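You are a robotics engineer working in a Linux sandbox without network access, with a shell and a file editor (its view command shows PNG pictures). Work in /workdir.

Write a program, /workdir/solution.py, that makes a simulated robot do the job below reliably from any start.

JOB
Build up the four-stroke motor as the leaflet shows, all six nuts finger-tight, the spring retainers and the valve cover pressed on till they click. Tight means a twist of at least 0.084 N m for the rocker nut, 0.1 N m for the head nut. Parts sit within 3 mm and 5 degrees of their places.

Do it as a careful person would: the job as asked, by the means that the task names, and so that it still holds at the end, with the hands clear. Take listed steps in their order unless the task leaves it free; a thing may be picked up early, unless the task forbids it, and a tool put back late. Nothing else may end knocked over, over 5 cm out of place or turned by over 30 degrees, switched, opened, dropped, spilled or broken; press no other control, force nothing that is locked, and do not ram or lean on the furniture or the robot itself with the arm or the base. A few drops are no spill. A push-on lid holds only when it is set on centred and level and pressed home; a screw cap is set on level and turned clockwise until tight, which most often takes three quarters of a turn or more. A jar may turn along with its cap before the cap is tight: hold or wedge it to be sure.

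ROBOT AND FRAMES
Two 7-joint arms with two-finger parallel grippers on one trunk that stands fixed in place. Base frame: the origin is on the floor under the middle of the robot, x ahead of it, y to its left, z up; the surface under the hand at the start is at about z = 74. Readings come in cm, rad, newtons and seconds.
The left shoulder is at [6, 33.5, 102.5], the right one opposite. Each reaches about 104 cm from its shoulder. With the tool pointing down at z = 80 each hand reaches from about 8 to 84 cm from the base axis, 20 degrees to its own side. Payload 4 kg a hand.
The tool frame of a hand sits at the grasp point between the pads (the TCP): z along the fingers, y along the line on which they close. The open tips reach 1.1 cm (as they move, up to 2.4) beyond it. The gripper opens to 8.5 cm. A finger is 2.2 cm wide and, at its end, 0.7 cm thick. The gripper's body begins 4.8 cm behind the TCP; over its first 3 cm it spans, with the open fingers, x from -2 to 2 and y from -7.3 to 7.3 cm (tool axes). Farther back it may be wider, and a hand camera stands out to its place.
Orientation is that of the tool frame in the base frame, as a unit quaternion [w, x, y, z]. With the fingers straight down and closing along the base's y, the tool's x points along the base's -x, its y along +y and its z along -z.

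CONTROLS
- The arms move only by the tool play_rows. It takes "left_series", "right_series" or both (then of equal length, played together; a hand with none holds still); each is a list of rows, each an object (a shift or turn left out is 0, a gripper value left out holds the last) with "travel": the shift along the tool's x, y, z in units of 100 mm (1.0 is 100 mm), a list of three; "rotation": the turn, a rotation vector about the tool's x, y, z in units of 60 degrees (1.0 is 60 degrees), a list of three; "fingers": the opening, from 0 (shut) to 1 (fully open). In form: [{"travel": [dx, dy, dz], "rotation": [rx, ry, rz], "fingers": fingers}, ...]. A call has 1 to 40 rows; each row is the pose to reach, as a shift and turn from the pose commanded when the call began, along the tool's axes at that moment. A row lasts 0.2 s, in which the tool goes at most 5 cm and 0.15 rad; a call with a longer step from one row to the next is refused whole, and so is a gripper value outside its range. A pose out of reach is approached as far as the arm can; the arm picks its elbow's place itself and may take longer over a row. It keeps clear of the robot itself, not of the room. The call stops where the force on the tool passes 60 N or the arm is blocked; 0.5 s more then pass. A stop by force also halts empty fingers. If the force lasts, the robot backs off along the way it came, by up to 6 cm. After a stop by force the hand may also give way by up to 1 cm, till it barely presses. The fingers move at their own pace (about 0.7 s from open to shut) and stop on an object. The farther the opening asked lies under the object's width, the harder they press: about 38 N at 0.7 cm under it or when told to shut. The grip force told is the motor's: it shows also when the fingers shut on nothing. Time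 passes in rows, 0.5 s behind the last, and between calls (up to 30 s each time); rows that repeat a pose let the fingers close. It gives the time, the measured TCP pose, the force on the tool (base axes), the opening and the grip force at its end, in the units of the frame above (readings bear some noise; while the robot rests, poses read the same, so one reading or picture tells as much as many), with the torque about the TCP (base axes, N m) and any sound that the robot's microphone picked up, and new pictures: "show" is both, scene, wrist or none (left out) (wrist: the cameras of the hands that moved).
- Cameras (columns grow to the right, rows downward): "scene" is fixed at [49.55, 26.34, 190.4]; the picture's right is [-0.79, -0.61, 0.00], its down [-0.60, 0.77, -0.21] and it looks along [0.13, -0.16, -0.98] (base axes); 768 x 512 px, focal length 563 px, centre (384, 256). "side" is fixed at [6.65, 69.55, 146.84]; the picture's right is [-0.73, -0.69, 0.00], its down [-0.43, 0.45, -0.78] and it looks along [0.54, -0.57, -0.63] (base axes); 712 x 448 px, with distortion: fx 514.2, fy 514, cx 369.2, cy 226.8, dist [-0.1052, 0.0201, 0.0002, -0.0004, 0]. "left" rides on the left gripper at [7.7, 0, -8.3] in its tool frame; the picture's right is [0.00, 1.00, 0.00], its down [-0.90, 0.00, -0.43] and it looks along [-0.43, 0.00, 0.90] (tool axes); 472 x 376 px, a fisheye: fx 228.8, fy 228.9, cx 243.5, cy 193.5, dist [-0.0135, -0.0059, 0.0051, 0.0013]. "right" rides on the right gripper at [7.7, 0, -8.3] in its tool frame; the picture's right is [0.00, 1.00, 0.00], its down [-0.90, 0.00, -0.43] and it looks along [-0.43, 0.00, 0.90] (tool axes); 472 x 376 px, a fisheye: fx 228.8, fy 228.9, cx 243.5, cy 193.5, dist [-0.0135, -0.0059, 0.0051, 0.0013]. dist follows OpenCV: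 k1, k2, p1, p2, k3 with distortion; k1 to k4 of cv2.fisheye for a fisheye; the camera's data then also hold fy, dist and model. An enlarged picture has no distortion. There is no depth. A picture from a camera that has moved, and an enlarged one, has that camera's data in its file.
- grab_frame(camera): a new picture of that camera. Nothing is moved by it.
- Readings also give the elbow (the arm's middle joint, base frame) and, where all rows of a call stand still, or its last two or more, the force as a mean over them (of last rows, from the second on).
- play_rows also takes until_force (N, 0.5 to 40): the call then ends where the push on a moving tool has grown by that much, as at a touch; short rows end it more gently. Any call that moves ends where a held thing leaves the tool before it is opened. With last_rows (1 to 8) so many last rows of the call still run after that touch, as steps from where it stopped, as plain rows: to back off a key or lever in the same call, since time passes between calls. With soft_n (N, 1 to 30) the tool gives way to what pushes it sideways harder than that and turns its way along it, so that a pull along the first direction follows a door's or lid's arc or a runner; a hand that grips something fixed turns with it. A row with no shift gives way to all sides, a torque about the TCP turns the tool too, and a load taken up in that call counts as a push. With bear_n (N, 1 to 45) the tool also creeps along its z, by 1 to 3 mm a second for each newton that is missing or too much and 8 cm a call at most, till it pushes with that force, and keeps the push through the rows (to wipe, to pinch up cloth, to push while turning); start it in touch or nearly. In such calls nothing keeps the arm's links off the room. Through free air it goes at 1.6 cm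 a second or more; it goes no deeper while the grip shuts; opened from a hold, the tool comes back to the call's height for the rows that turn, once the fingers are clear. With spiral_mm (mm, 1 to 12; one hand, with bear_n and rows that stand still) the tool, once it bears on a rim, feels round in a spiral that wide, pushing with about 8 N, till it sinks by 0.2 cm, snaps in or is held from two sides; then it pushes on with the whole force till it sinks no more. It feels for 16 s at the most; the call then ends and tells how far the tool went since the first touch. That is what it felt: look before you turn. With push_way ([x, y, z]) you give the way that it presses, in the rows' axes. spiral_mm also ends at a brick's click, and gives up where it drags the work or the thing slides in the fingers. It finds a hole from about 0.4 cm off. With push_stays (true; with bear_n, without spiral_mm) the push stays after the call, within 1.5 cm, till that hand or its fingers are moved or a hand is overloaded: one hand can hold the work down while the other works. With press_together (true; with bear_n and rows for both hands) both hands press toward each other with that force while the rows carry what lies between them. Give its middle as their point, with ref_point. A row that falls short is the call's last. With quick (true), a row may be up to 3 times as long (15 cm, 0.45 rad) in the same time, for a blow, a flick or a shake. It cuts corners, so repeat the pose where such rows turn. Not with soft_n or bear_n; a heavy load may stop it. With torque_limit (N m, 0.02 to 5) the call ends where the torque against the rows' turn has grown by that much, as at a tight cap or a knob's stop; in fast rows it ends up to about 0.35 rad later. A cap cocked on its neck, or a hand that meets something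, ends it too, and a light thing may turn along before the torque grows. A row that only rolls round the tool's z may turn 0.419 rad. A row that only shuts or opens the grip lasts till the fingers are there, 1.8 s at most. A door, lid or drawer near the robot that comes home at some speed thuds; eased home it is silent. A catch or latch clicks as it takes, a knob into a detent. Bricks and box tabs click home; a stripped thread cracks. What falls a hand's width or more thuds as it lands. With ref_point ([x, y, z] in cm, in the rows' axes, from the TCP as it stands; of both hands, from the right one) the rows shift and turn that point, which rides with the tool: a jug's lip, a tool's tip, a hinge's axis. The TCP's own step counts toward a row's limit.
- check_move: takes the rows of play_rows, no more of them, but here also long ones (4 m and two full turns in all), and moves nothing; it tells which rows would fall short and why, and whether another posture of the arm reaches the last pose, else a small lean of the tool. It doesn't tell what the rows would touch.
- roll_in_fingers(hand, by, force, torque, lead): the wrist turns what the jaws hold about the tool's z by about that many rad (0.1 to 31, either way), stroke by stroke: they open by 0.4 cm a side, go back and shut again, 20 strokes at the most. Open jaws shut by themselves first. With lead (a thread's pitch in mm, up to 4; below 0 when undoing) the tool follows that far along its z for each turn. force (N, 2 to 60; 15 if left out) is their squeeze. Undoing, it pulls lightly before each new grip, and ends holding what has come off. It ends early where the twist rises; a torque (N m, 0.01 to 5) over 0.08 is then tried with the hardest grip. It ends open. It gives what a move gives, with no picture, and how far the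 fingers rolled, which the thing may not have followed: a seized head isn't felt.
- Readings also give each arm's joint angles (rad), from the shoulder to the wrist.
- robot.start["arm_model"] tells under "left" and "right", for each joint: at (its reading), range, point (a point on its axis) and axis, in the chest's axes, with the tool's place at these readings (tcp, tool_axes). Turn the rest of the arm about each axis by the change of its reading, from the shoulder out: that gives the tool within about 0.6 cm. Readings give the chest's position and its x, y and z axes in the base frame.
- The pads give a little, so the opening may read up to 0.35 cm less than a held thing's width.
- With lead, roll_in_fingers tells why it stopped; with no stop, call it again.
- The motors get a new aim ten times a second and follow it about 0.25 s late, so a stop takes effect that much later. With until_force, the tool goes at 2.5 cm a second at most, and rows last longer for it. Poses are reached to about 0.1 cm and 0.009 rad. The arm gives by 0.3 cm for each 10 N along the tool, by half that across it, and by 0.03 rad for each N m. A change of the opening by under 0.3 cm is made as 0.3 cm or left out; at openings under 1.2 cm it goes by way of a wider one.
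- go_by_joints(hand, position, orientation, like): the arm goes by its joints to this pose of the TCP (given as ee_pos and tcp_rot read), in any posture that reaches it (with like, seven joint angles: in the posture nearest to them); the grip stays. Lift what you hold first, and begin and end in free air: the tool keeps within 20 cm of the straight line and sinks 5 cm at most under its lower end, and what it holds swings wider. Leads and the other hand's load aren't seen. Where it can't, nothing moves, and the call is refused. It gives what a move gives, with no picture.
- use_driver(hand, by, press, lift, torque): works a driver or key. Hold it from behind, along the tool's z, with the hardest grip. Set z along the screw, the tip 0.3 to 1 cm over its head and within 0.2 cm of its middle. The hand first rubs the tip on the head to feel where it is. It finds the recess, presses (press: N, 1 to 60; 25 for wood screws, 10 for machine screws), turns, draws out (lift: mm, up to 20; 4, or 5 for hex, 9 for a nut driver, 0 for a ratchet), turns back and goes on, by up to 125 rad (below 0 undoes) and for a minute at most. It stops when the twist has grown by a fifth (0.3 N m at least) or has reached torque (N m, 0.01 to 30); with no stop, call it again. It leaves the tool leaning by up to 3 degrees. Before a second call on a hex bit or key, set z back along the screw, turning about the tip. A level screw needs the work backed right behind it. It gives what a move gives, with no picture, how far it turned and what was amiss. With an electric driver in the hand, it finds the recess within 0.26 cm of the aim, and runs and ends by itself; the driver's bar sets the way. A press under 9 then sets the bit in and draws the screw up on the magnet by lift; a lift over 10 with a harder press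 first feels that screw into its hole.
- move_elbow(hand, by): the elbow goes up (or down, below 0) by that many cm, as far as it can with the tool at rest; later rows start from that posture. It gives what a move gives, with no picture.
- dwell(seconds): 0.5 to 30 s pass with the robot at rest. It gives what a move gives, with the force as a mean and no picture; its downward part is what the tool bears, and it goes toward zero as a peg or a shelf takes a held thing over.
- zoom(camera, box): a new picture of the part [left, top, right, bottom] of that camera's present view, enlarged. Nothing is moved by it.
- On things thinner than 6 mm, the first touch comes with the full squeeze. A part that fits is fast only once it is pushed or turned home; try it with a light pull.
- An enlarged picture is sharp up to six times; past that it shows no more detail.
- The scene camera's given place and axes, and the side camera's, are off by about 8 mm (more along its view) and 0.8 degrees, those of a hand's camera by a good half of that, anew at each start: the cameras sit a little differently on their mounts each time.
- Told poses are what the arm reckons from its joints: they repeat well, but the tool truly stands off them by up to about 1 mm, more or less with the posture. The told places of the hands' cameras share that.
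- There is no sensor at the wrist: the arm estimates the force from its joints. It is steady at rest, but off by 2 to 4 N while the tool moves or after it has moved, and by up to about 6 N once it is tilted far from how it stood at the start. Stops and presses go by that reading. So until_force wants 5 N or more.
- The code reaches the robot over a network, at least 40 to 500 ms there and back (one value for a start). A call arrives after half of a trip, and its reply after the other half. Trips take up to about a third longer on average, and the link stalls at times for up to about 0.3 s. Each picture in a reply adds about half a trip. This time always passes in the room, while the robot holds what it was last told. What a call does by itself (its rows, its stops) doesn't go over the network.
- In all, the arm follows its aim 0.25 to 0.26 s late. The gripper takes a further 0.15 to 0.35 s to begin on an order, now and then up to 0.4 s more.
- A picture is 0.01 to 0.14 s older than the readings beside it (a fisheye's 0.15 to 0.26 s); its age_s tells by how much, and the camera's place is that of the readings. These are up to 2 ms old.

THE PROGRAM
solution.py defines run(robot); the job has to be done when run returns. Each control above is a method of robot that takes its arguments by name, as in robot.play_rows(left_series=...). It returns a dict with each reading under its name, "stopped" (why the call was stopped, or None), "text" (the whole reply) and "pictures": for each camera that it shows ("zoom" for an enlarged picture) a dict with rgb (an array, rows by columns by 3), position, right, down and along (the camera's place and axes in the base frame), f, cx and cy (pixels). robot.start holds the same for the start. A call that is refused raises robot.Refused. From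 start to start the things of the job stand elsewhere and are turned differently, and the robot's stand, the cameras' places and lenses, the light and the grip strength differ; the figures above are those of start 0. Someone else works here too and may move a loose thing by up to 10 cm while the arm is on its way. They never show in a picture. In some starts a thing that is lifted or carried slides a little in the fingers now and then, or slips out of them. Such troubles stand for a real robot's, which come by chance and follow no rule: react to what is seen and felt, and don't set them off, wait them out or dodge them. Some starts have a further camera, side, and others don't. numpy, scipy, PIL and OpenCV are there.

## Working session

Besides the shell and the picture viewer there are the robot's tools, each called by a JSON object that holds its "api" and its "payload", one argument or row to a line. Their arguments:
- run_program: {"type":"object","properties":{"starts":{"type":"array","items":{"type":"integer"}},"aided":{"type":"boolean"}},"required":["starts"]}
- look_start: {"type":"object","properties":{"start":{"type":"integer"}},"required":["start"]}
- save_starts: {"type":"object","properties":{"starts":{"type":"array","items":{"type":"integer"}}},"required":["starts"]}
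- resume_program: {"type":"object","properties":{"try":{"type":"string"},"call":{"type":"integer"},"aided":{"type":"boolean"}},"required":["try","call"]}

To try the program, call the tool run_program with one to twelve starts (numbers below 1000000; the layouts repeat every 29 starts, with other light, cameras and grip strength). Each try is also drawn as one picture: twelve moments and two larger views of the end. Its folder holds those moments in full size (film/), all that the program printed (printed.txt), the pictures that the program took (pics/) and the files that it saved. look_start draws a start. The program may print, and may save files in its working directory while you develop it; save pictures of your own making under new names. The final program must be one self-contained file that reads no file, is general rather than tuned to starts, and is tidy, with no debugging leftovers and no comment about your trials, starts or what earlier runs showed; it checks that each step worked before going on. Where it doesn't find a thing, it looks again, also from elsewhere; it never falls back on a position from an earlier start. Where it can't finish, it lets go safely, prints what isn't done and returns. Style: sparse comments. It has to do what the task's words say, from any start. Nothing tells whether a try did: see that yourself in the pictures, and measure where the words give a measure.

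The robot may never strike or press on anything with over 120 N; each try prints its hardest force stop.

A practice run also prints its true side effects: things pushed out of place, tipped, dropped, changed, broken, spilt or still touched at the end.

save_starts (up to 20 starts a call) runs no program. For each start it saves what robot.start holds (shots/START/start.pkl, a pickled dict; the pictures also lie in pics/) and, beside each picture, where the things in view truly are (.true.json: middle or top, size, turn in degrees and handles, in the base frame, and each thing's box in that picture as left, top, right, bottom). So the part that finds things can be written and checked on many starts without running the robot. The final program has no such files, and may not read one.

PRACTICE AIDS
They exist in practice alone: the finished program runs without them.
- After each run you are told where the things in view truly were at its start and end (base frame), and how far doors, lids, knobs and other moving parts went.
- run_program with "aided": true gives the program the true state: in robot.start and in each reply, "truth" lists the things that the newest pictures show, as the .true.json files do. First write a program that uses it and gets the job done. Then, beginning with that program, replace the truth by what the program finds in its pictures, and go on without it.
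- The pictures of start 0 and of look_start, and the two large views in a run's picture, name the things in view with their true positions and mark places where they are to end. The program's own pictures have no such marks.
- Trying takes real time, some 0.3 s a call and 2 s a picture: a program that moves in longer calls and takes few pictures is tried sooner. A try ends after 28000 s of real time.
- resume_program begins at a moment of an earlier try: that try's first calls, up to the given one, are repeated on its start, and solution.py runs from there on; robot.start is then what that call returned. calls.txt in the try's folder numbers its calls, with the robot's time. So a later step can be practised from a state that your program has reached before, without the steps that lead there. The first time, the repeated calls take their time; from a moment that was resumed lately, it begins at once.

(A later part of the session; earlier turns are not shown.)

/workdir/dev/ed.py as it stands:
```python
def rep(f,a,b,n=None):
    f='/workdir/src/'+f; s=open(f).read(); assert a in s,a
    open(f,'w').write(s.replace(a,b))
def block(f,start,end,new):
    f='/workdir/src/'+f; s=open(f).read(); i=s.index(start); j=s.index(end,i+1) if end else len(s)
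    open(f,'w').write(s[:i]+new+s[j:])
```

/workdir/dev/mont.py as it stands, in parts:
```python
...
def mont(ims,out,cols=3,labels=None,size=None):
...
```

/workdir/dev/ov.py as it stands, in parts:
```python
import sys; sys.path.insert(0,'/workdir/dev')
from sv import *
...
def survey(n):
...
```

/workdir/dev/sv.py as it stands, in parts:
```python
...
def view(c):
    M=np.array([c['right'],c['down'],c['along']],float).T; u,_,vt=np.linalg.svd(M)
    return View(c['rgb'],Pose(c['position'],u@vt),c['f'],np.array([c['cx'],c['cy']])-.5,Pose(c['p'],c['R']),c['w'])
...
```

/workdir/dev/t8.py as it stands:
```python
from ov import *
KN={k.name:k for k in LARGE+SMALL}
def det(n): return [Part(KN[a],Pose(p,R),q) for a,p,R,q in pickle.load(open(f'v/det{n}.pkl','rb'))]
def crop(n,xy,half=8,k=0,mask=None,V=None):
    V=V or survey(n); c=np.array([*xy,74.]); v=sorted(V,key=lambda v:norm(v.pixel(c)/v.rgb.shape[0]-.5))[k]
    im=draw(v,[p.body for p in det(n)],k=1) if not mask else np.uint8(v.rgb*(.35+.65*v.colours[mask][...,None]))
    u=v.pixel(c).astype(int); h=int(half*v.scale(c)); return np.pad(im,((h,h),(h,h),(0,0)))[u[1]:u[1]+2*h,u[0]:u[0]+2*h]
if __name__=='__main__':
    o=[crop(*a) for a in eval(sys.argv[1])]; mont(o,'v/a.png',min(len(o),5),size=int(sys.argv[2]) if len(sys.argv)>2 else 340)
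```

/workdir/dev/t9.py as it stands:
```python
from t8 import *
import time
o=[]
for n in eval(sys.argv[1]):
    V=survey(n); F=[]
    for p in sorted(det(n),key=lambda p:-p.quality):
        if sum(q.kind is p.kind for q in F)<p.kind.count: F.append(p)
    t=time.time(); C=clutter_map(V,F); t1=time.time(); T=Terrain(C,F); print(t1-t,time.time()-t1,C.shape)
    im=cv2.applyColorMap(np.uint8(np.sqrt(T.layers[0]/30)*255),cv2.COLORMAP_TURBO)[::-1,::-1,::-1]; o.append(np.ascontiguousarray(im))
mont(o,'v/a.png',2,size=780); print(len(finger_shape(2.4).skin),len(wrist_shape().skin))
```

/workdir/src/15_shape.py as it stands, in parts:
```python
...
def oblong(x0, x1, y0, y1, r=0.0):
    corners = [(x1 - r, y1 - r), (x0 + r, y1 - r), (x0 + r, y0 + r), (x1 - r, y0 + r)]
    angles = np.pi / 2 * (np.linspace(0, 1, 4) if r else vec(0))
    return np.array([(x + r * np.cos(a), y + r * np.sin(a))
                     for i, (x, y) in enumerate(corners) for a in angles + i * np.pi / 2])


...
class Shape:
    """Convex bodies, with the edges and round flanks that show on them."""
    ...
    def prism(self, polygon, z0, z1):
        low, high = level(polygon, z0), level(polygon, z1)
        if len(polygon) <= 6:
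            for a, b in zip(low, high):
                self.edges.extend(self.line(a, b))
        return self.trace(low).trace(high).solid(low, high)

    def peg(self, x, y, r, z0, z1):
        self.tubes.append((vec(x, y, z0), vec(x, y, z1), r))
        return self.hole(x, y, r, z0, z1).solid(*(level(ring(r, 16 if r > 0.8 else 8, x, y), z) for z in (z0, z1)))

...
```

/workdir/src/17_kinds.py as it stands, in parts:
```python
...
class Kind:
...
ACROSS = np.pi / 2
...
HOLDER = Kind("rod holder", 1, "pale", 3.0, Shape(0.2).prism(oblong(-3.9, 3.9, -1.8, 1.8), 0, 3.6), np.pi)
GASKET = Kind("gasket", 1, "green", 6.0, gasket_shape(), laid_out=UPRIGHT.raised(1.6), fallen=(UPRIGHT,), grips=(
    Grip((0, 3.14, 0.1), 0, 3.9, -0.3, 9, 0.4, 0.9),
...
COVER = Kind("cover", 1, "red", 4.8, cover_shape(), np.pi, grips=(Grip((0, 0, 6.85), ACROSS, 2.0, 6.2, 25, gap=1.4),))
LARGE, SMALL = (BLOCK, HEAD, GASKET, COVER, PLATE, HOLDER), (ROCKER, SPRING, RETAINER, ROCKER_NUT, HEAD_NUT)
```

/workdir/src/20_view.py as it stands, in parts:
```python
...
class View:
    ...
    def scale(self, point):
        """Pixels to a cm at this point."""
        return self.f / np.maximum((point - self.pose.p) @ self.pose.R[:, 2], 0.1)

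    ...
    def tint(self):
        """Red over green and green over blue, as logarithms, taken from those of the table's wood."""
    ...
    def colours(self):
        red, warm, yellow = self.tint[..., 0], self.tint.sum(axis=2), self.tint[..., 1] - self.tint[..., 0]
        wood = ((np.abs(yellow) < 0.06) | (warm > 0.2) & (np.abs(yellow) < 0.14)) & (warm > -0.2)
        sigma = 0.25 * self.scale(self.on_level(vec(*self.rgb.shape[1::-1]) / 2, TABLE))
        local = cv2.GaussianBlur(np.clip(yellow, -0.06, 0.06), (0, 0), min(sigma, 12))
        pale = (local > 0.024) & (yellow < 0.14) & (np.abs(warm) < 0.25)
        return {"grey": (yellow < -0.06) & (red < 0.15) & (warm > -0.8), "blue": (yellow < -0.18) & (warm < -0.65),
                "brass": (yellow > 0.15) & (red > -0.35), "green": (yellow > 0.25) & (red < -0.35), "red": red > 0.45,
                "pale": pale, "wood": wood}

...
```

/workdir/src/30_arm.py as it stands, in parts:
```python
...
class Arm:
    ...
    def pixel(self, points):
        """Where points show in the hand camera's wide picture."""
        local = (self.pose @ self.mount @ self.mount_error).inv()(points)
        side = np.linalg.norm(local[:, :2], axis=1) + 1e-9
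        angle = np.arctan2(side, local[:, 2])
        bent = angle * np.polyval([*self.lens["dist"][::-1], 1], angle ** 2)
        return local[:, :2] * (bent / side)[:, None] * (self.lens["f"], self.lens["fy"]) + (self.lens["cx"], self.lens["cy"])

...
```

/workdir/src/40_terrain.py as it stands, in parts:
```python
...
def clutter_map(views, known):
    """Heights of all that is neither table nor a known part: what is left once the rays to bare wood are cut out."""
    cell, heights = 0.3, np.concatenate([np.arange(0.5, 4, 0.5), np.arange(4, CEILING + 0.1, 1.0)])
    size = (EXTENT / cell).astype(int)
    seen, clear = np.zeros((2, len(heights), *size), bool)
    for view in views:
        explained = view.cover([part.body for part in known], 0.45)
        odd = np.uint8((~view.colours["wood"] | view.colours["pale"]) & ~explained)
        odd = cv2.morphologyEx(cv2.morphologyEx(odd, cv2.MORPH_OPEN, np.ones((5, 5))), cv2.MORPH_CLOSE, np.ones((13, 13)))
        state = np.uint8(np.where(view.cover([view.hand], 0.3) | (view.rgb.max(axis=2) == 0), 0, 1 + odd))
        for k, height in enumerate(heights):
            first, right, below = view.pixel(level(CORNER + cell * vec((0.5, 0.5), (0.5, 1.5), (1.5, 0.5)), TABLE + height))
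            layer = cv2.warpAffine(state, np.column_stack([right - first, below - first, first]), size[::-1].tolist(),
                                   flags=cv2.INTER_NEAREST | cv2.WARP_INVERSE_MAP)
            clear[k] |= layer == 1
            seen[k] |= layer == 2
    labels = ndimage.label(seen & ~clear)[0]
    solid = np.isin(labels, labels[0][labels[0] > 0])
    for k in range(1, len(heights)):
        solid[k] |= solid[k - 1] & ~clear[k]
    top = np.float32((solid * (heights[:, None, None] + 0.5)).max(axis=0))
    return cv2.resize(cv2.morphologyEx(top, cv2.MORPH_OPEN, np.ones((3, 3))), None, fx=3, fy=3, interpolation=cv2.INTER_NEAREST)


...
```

View /workdir/v/a.png

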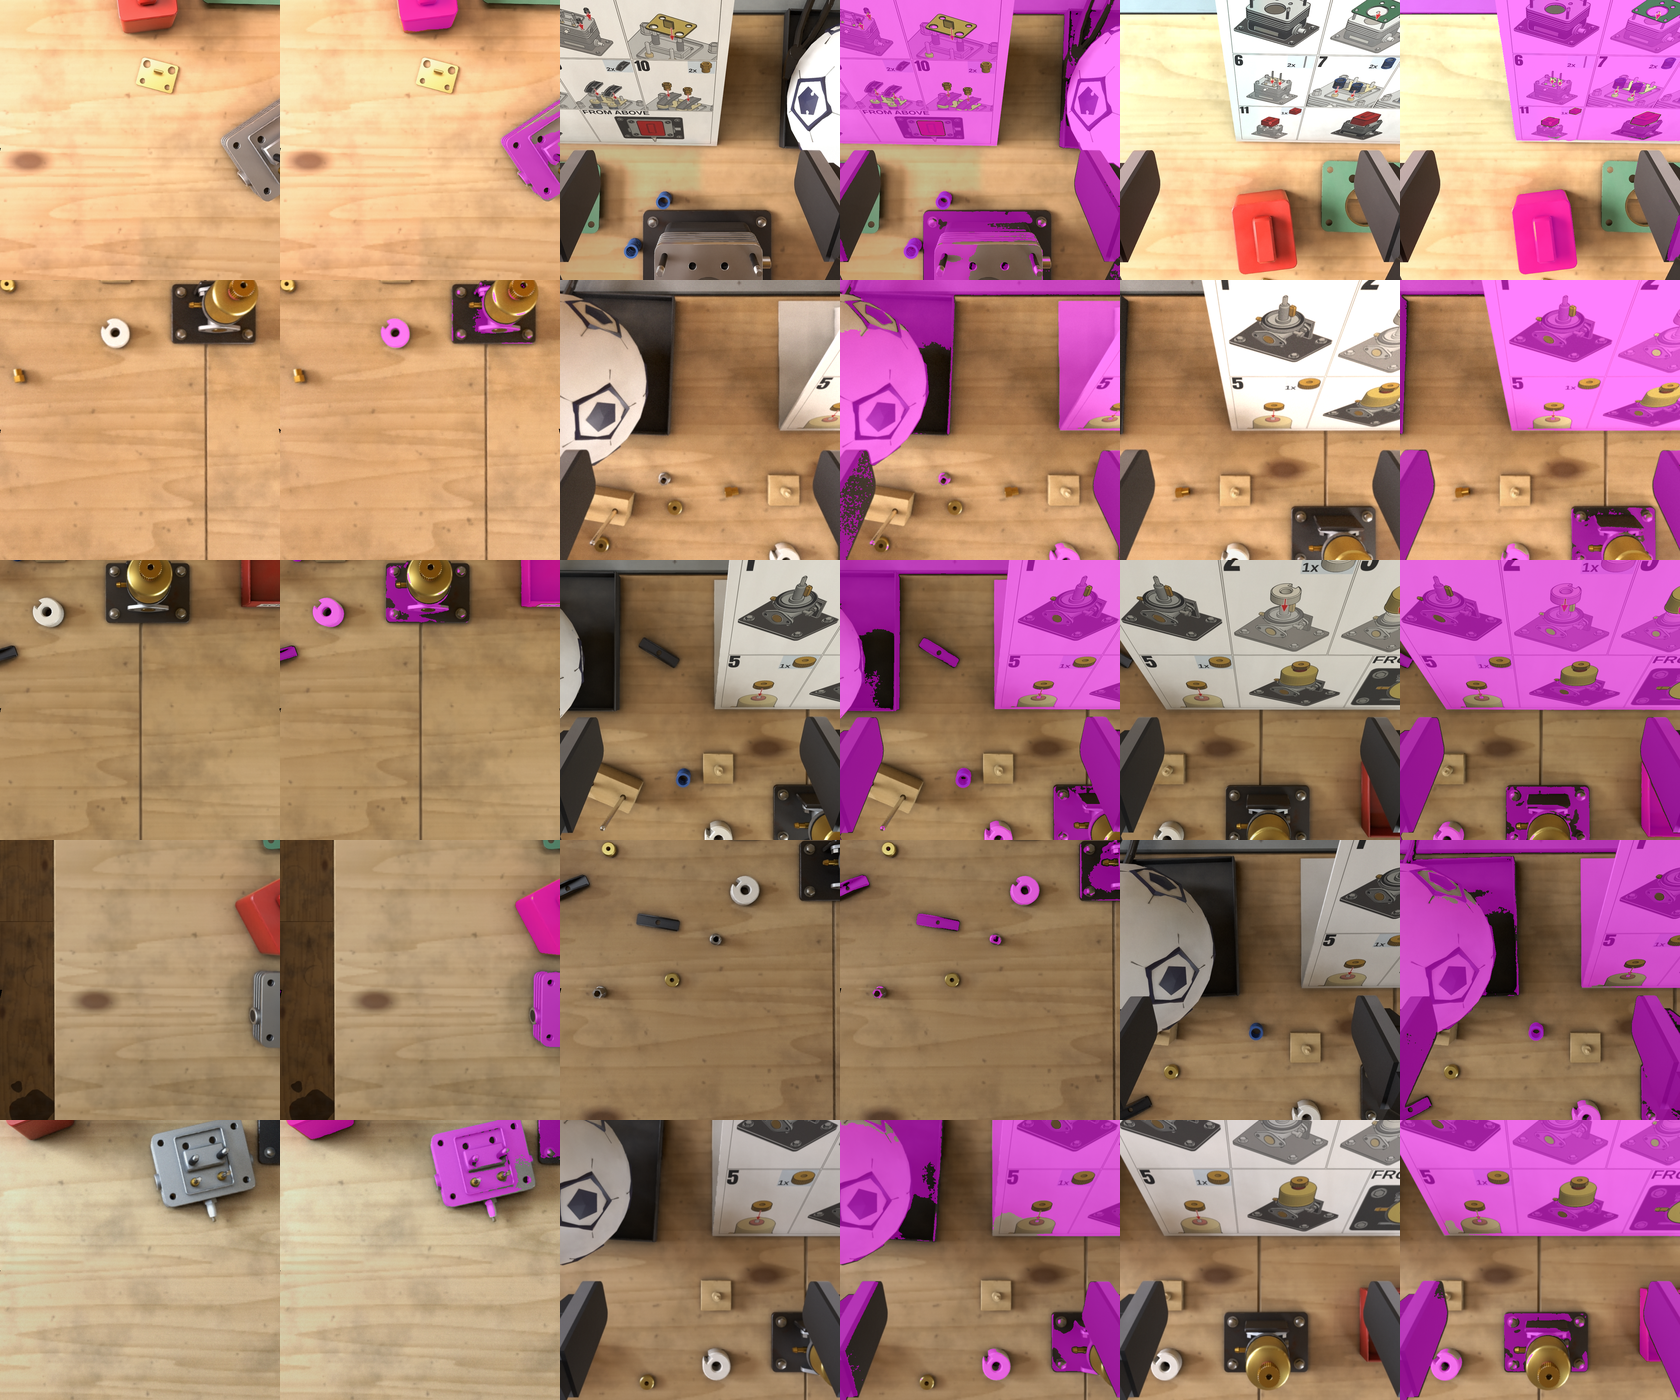

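```bash
cd /workdir && cat > dev/t12.py <<'E'
from t8 import *
o=[]
for n in (12,17,22,23):
    V=survey(n)
    for i in (10,11):
        v=V[i]; c=np.array([73,-39.5,75.]); u=v.pixel(c).astype(int); h=int(7*v.scale(c))
        o.append(np.pad(v.rgb,((h,h),(h,h),(0,0)))[u[1]:u[1]+2*h,u[0]:u[0]+2*h]); print(n,i,v.pose.p,v.scale(c),h)
mont(o,'v/a.png',4,size=400)
E
python dev/t12.py
```

```text
12 10 [ 82.01 -27.8  115.69] 18.971131458885097 132
12 11 [ 82.05 -43.72 115.7 ] 19.027317110600542 133
17 10 [ 81.69 -27.98 117.24] 19.144179672048512 134
17 11 [ 81.64 -43.92 117.29] 19.07264490951729 133
22 10 [ 81.57 -28.34 117.43] 19.07412129198404 133
22 11 [ 81.54 -44.3  117.37] 19.019048172511074 133
23 10 [ 81.83 -27.61 117.36] 19.096704730692675 133
23 11 [ 81.84 -43.71 117.4 ] 19.144115693433577 134
```

View /workdir/v/a.png

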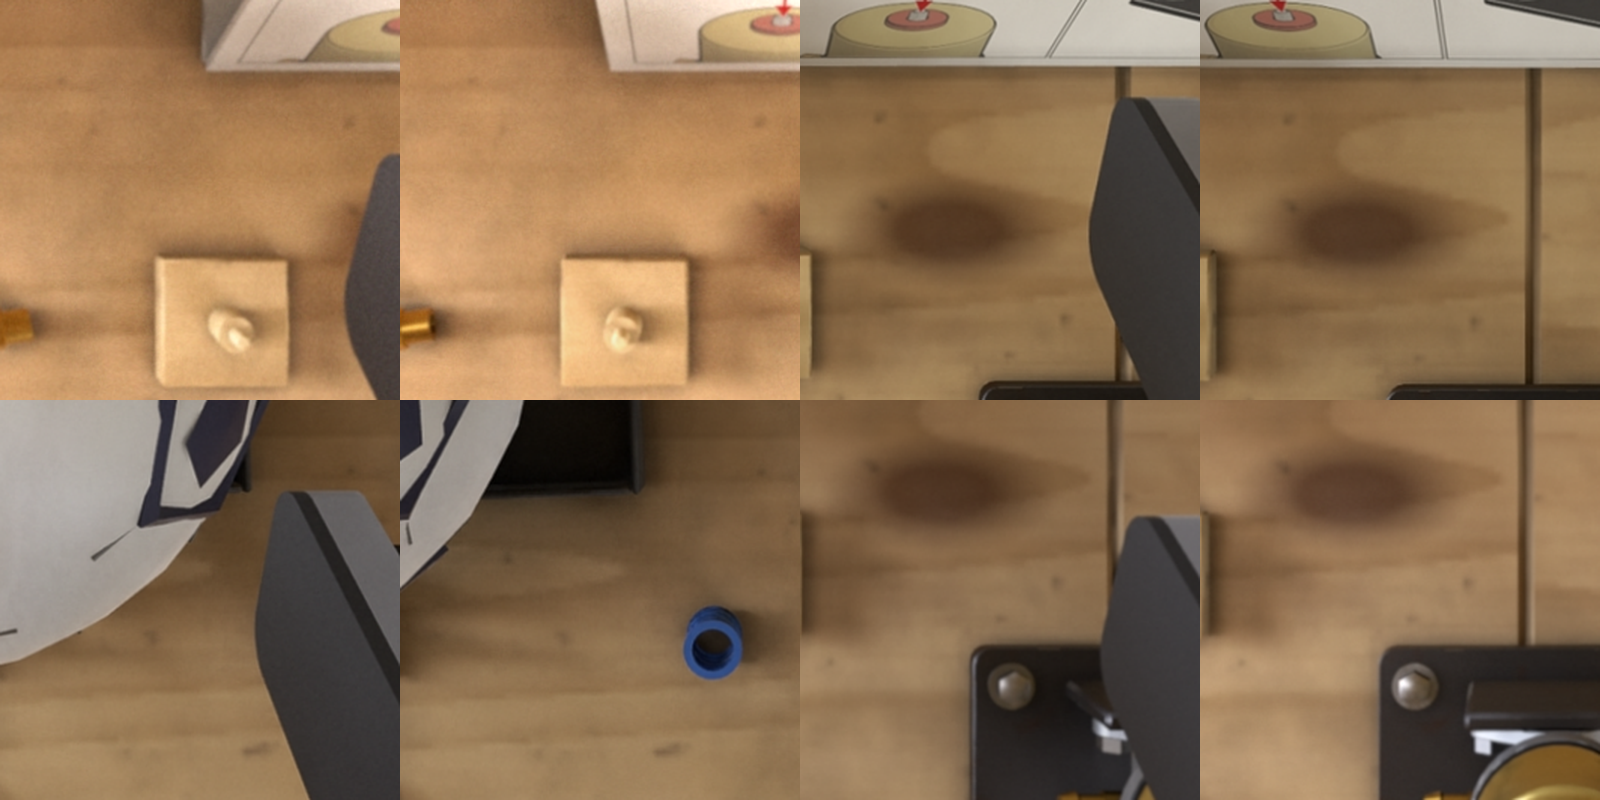

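```bash
cd /workdir && cat > /tmp/e.py <<'E'
import sys; sys.path.insert(0,'/workdir/dev')
from ed import *
rep('17_kinds.py','GASKET = Kind("gasket"','PEG_STAND = Kind("peg stand", 1, "pale", 2.2, Shape(0.2).prism(oblong(-2.2, 2.2, -2.2, 2.2), 0, 1.2).peg(0, 0, 0.6, 1.2, 3.0), ACROSS)\nGASKET = Kind("gasket"')
rep('17_kinds.py','PLATE, HOLDER), (','PLATE, HOLDER, PEG_STAND), (')
rep('20_view.py','''        return {"grey"''','''        light = cv2.GaussianBlur(self.rgb[..., 0], (0, 0), 1.2)
        dark, glaring = light < 0.3 * np.percentile(light, 70), light > 235
        foreign = (warm < -0.3) & (self.tint[..., 1] < -0.17) | (red > 0.45) | dark & (warm < -0.1) | (yellow > 0.2) & (warm > 0.1) & ~glaring
        return {"grey"''')
rep('20_view.py','"pale": pale, "wood": wood}','"pale": pale, "wood": wood, "foreign": foreign}')
rep('40_terrain.py','(~view.colours["wood"] | view.colours["pale"]) & ~explained','view.colours["foreign"] & ~explained')
E
python /tmp/e.py && python dev/t7.py "[12,17,22,23]" && python dev/t9.py "[12,17,22,23]"
```

```text
12 50s e0.38 .91 .72 .77 .87 .78 .59 .76 .56 .76 | block(62,7)0.82 cover(67,44)0.65 peg stand(69,-40)0.66 rocker nu(53,-26)0.57 rocker(62,-50)0.33 spring(73,-9)0.27
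17 45s e0.24 .88 .69 .88 .89 .81 .54 .68 .50 .75 | block(62,17)0.78 cover(59,47)0.74 peg stand(69,-31)0.70 rocker nu(65,-4)0.57 rocker(51,-23)0.40 retainer(59,-50)0.35
22 49s e0.19 .87 .70 .79 .86 .77 .60 .73 | MISS rocker nut [43.  -4.1] MISS rod holder [ 72.2  -27.35] block(62,-3)0.79 cover(55,25)0.73 rod holde(70,-52)0.34 rocker nu(69,8)0.56 rocker(63,-60)0.51 retainer(43,-4)0.50 spring(72,-26)0.25
23 53s e0.26 .88 .75 .78 .82 .79 .50 .80 .41 .74 | block(66,17)0.44 cover(69,59)0.46 peg stand(74,-30)0.74 rocker nu(65,1)0.52 rocker(63,-47)0.38
1.430405616760254 0.04114937782287598 (900, 1560)
1.2628684043884277 0.031062602996826172 (900, 1560)
1.2395009994506836 0.02787303924560547 (900, 1560)
1.244626760482788 0.02881932258605957 (900, 1560)
4200 1150
```

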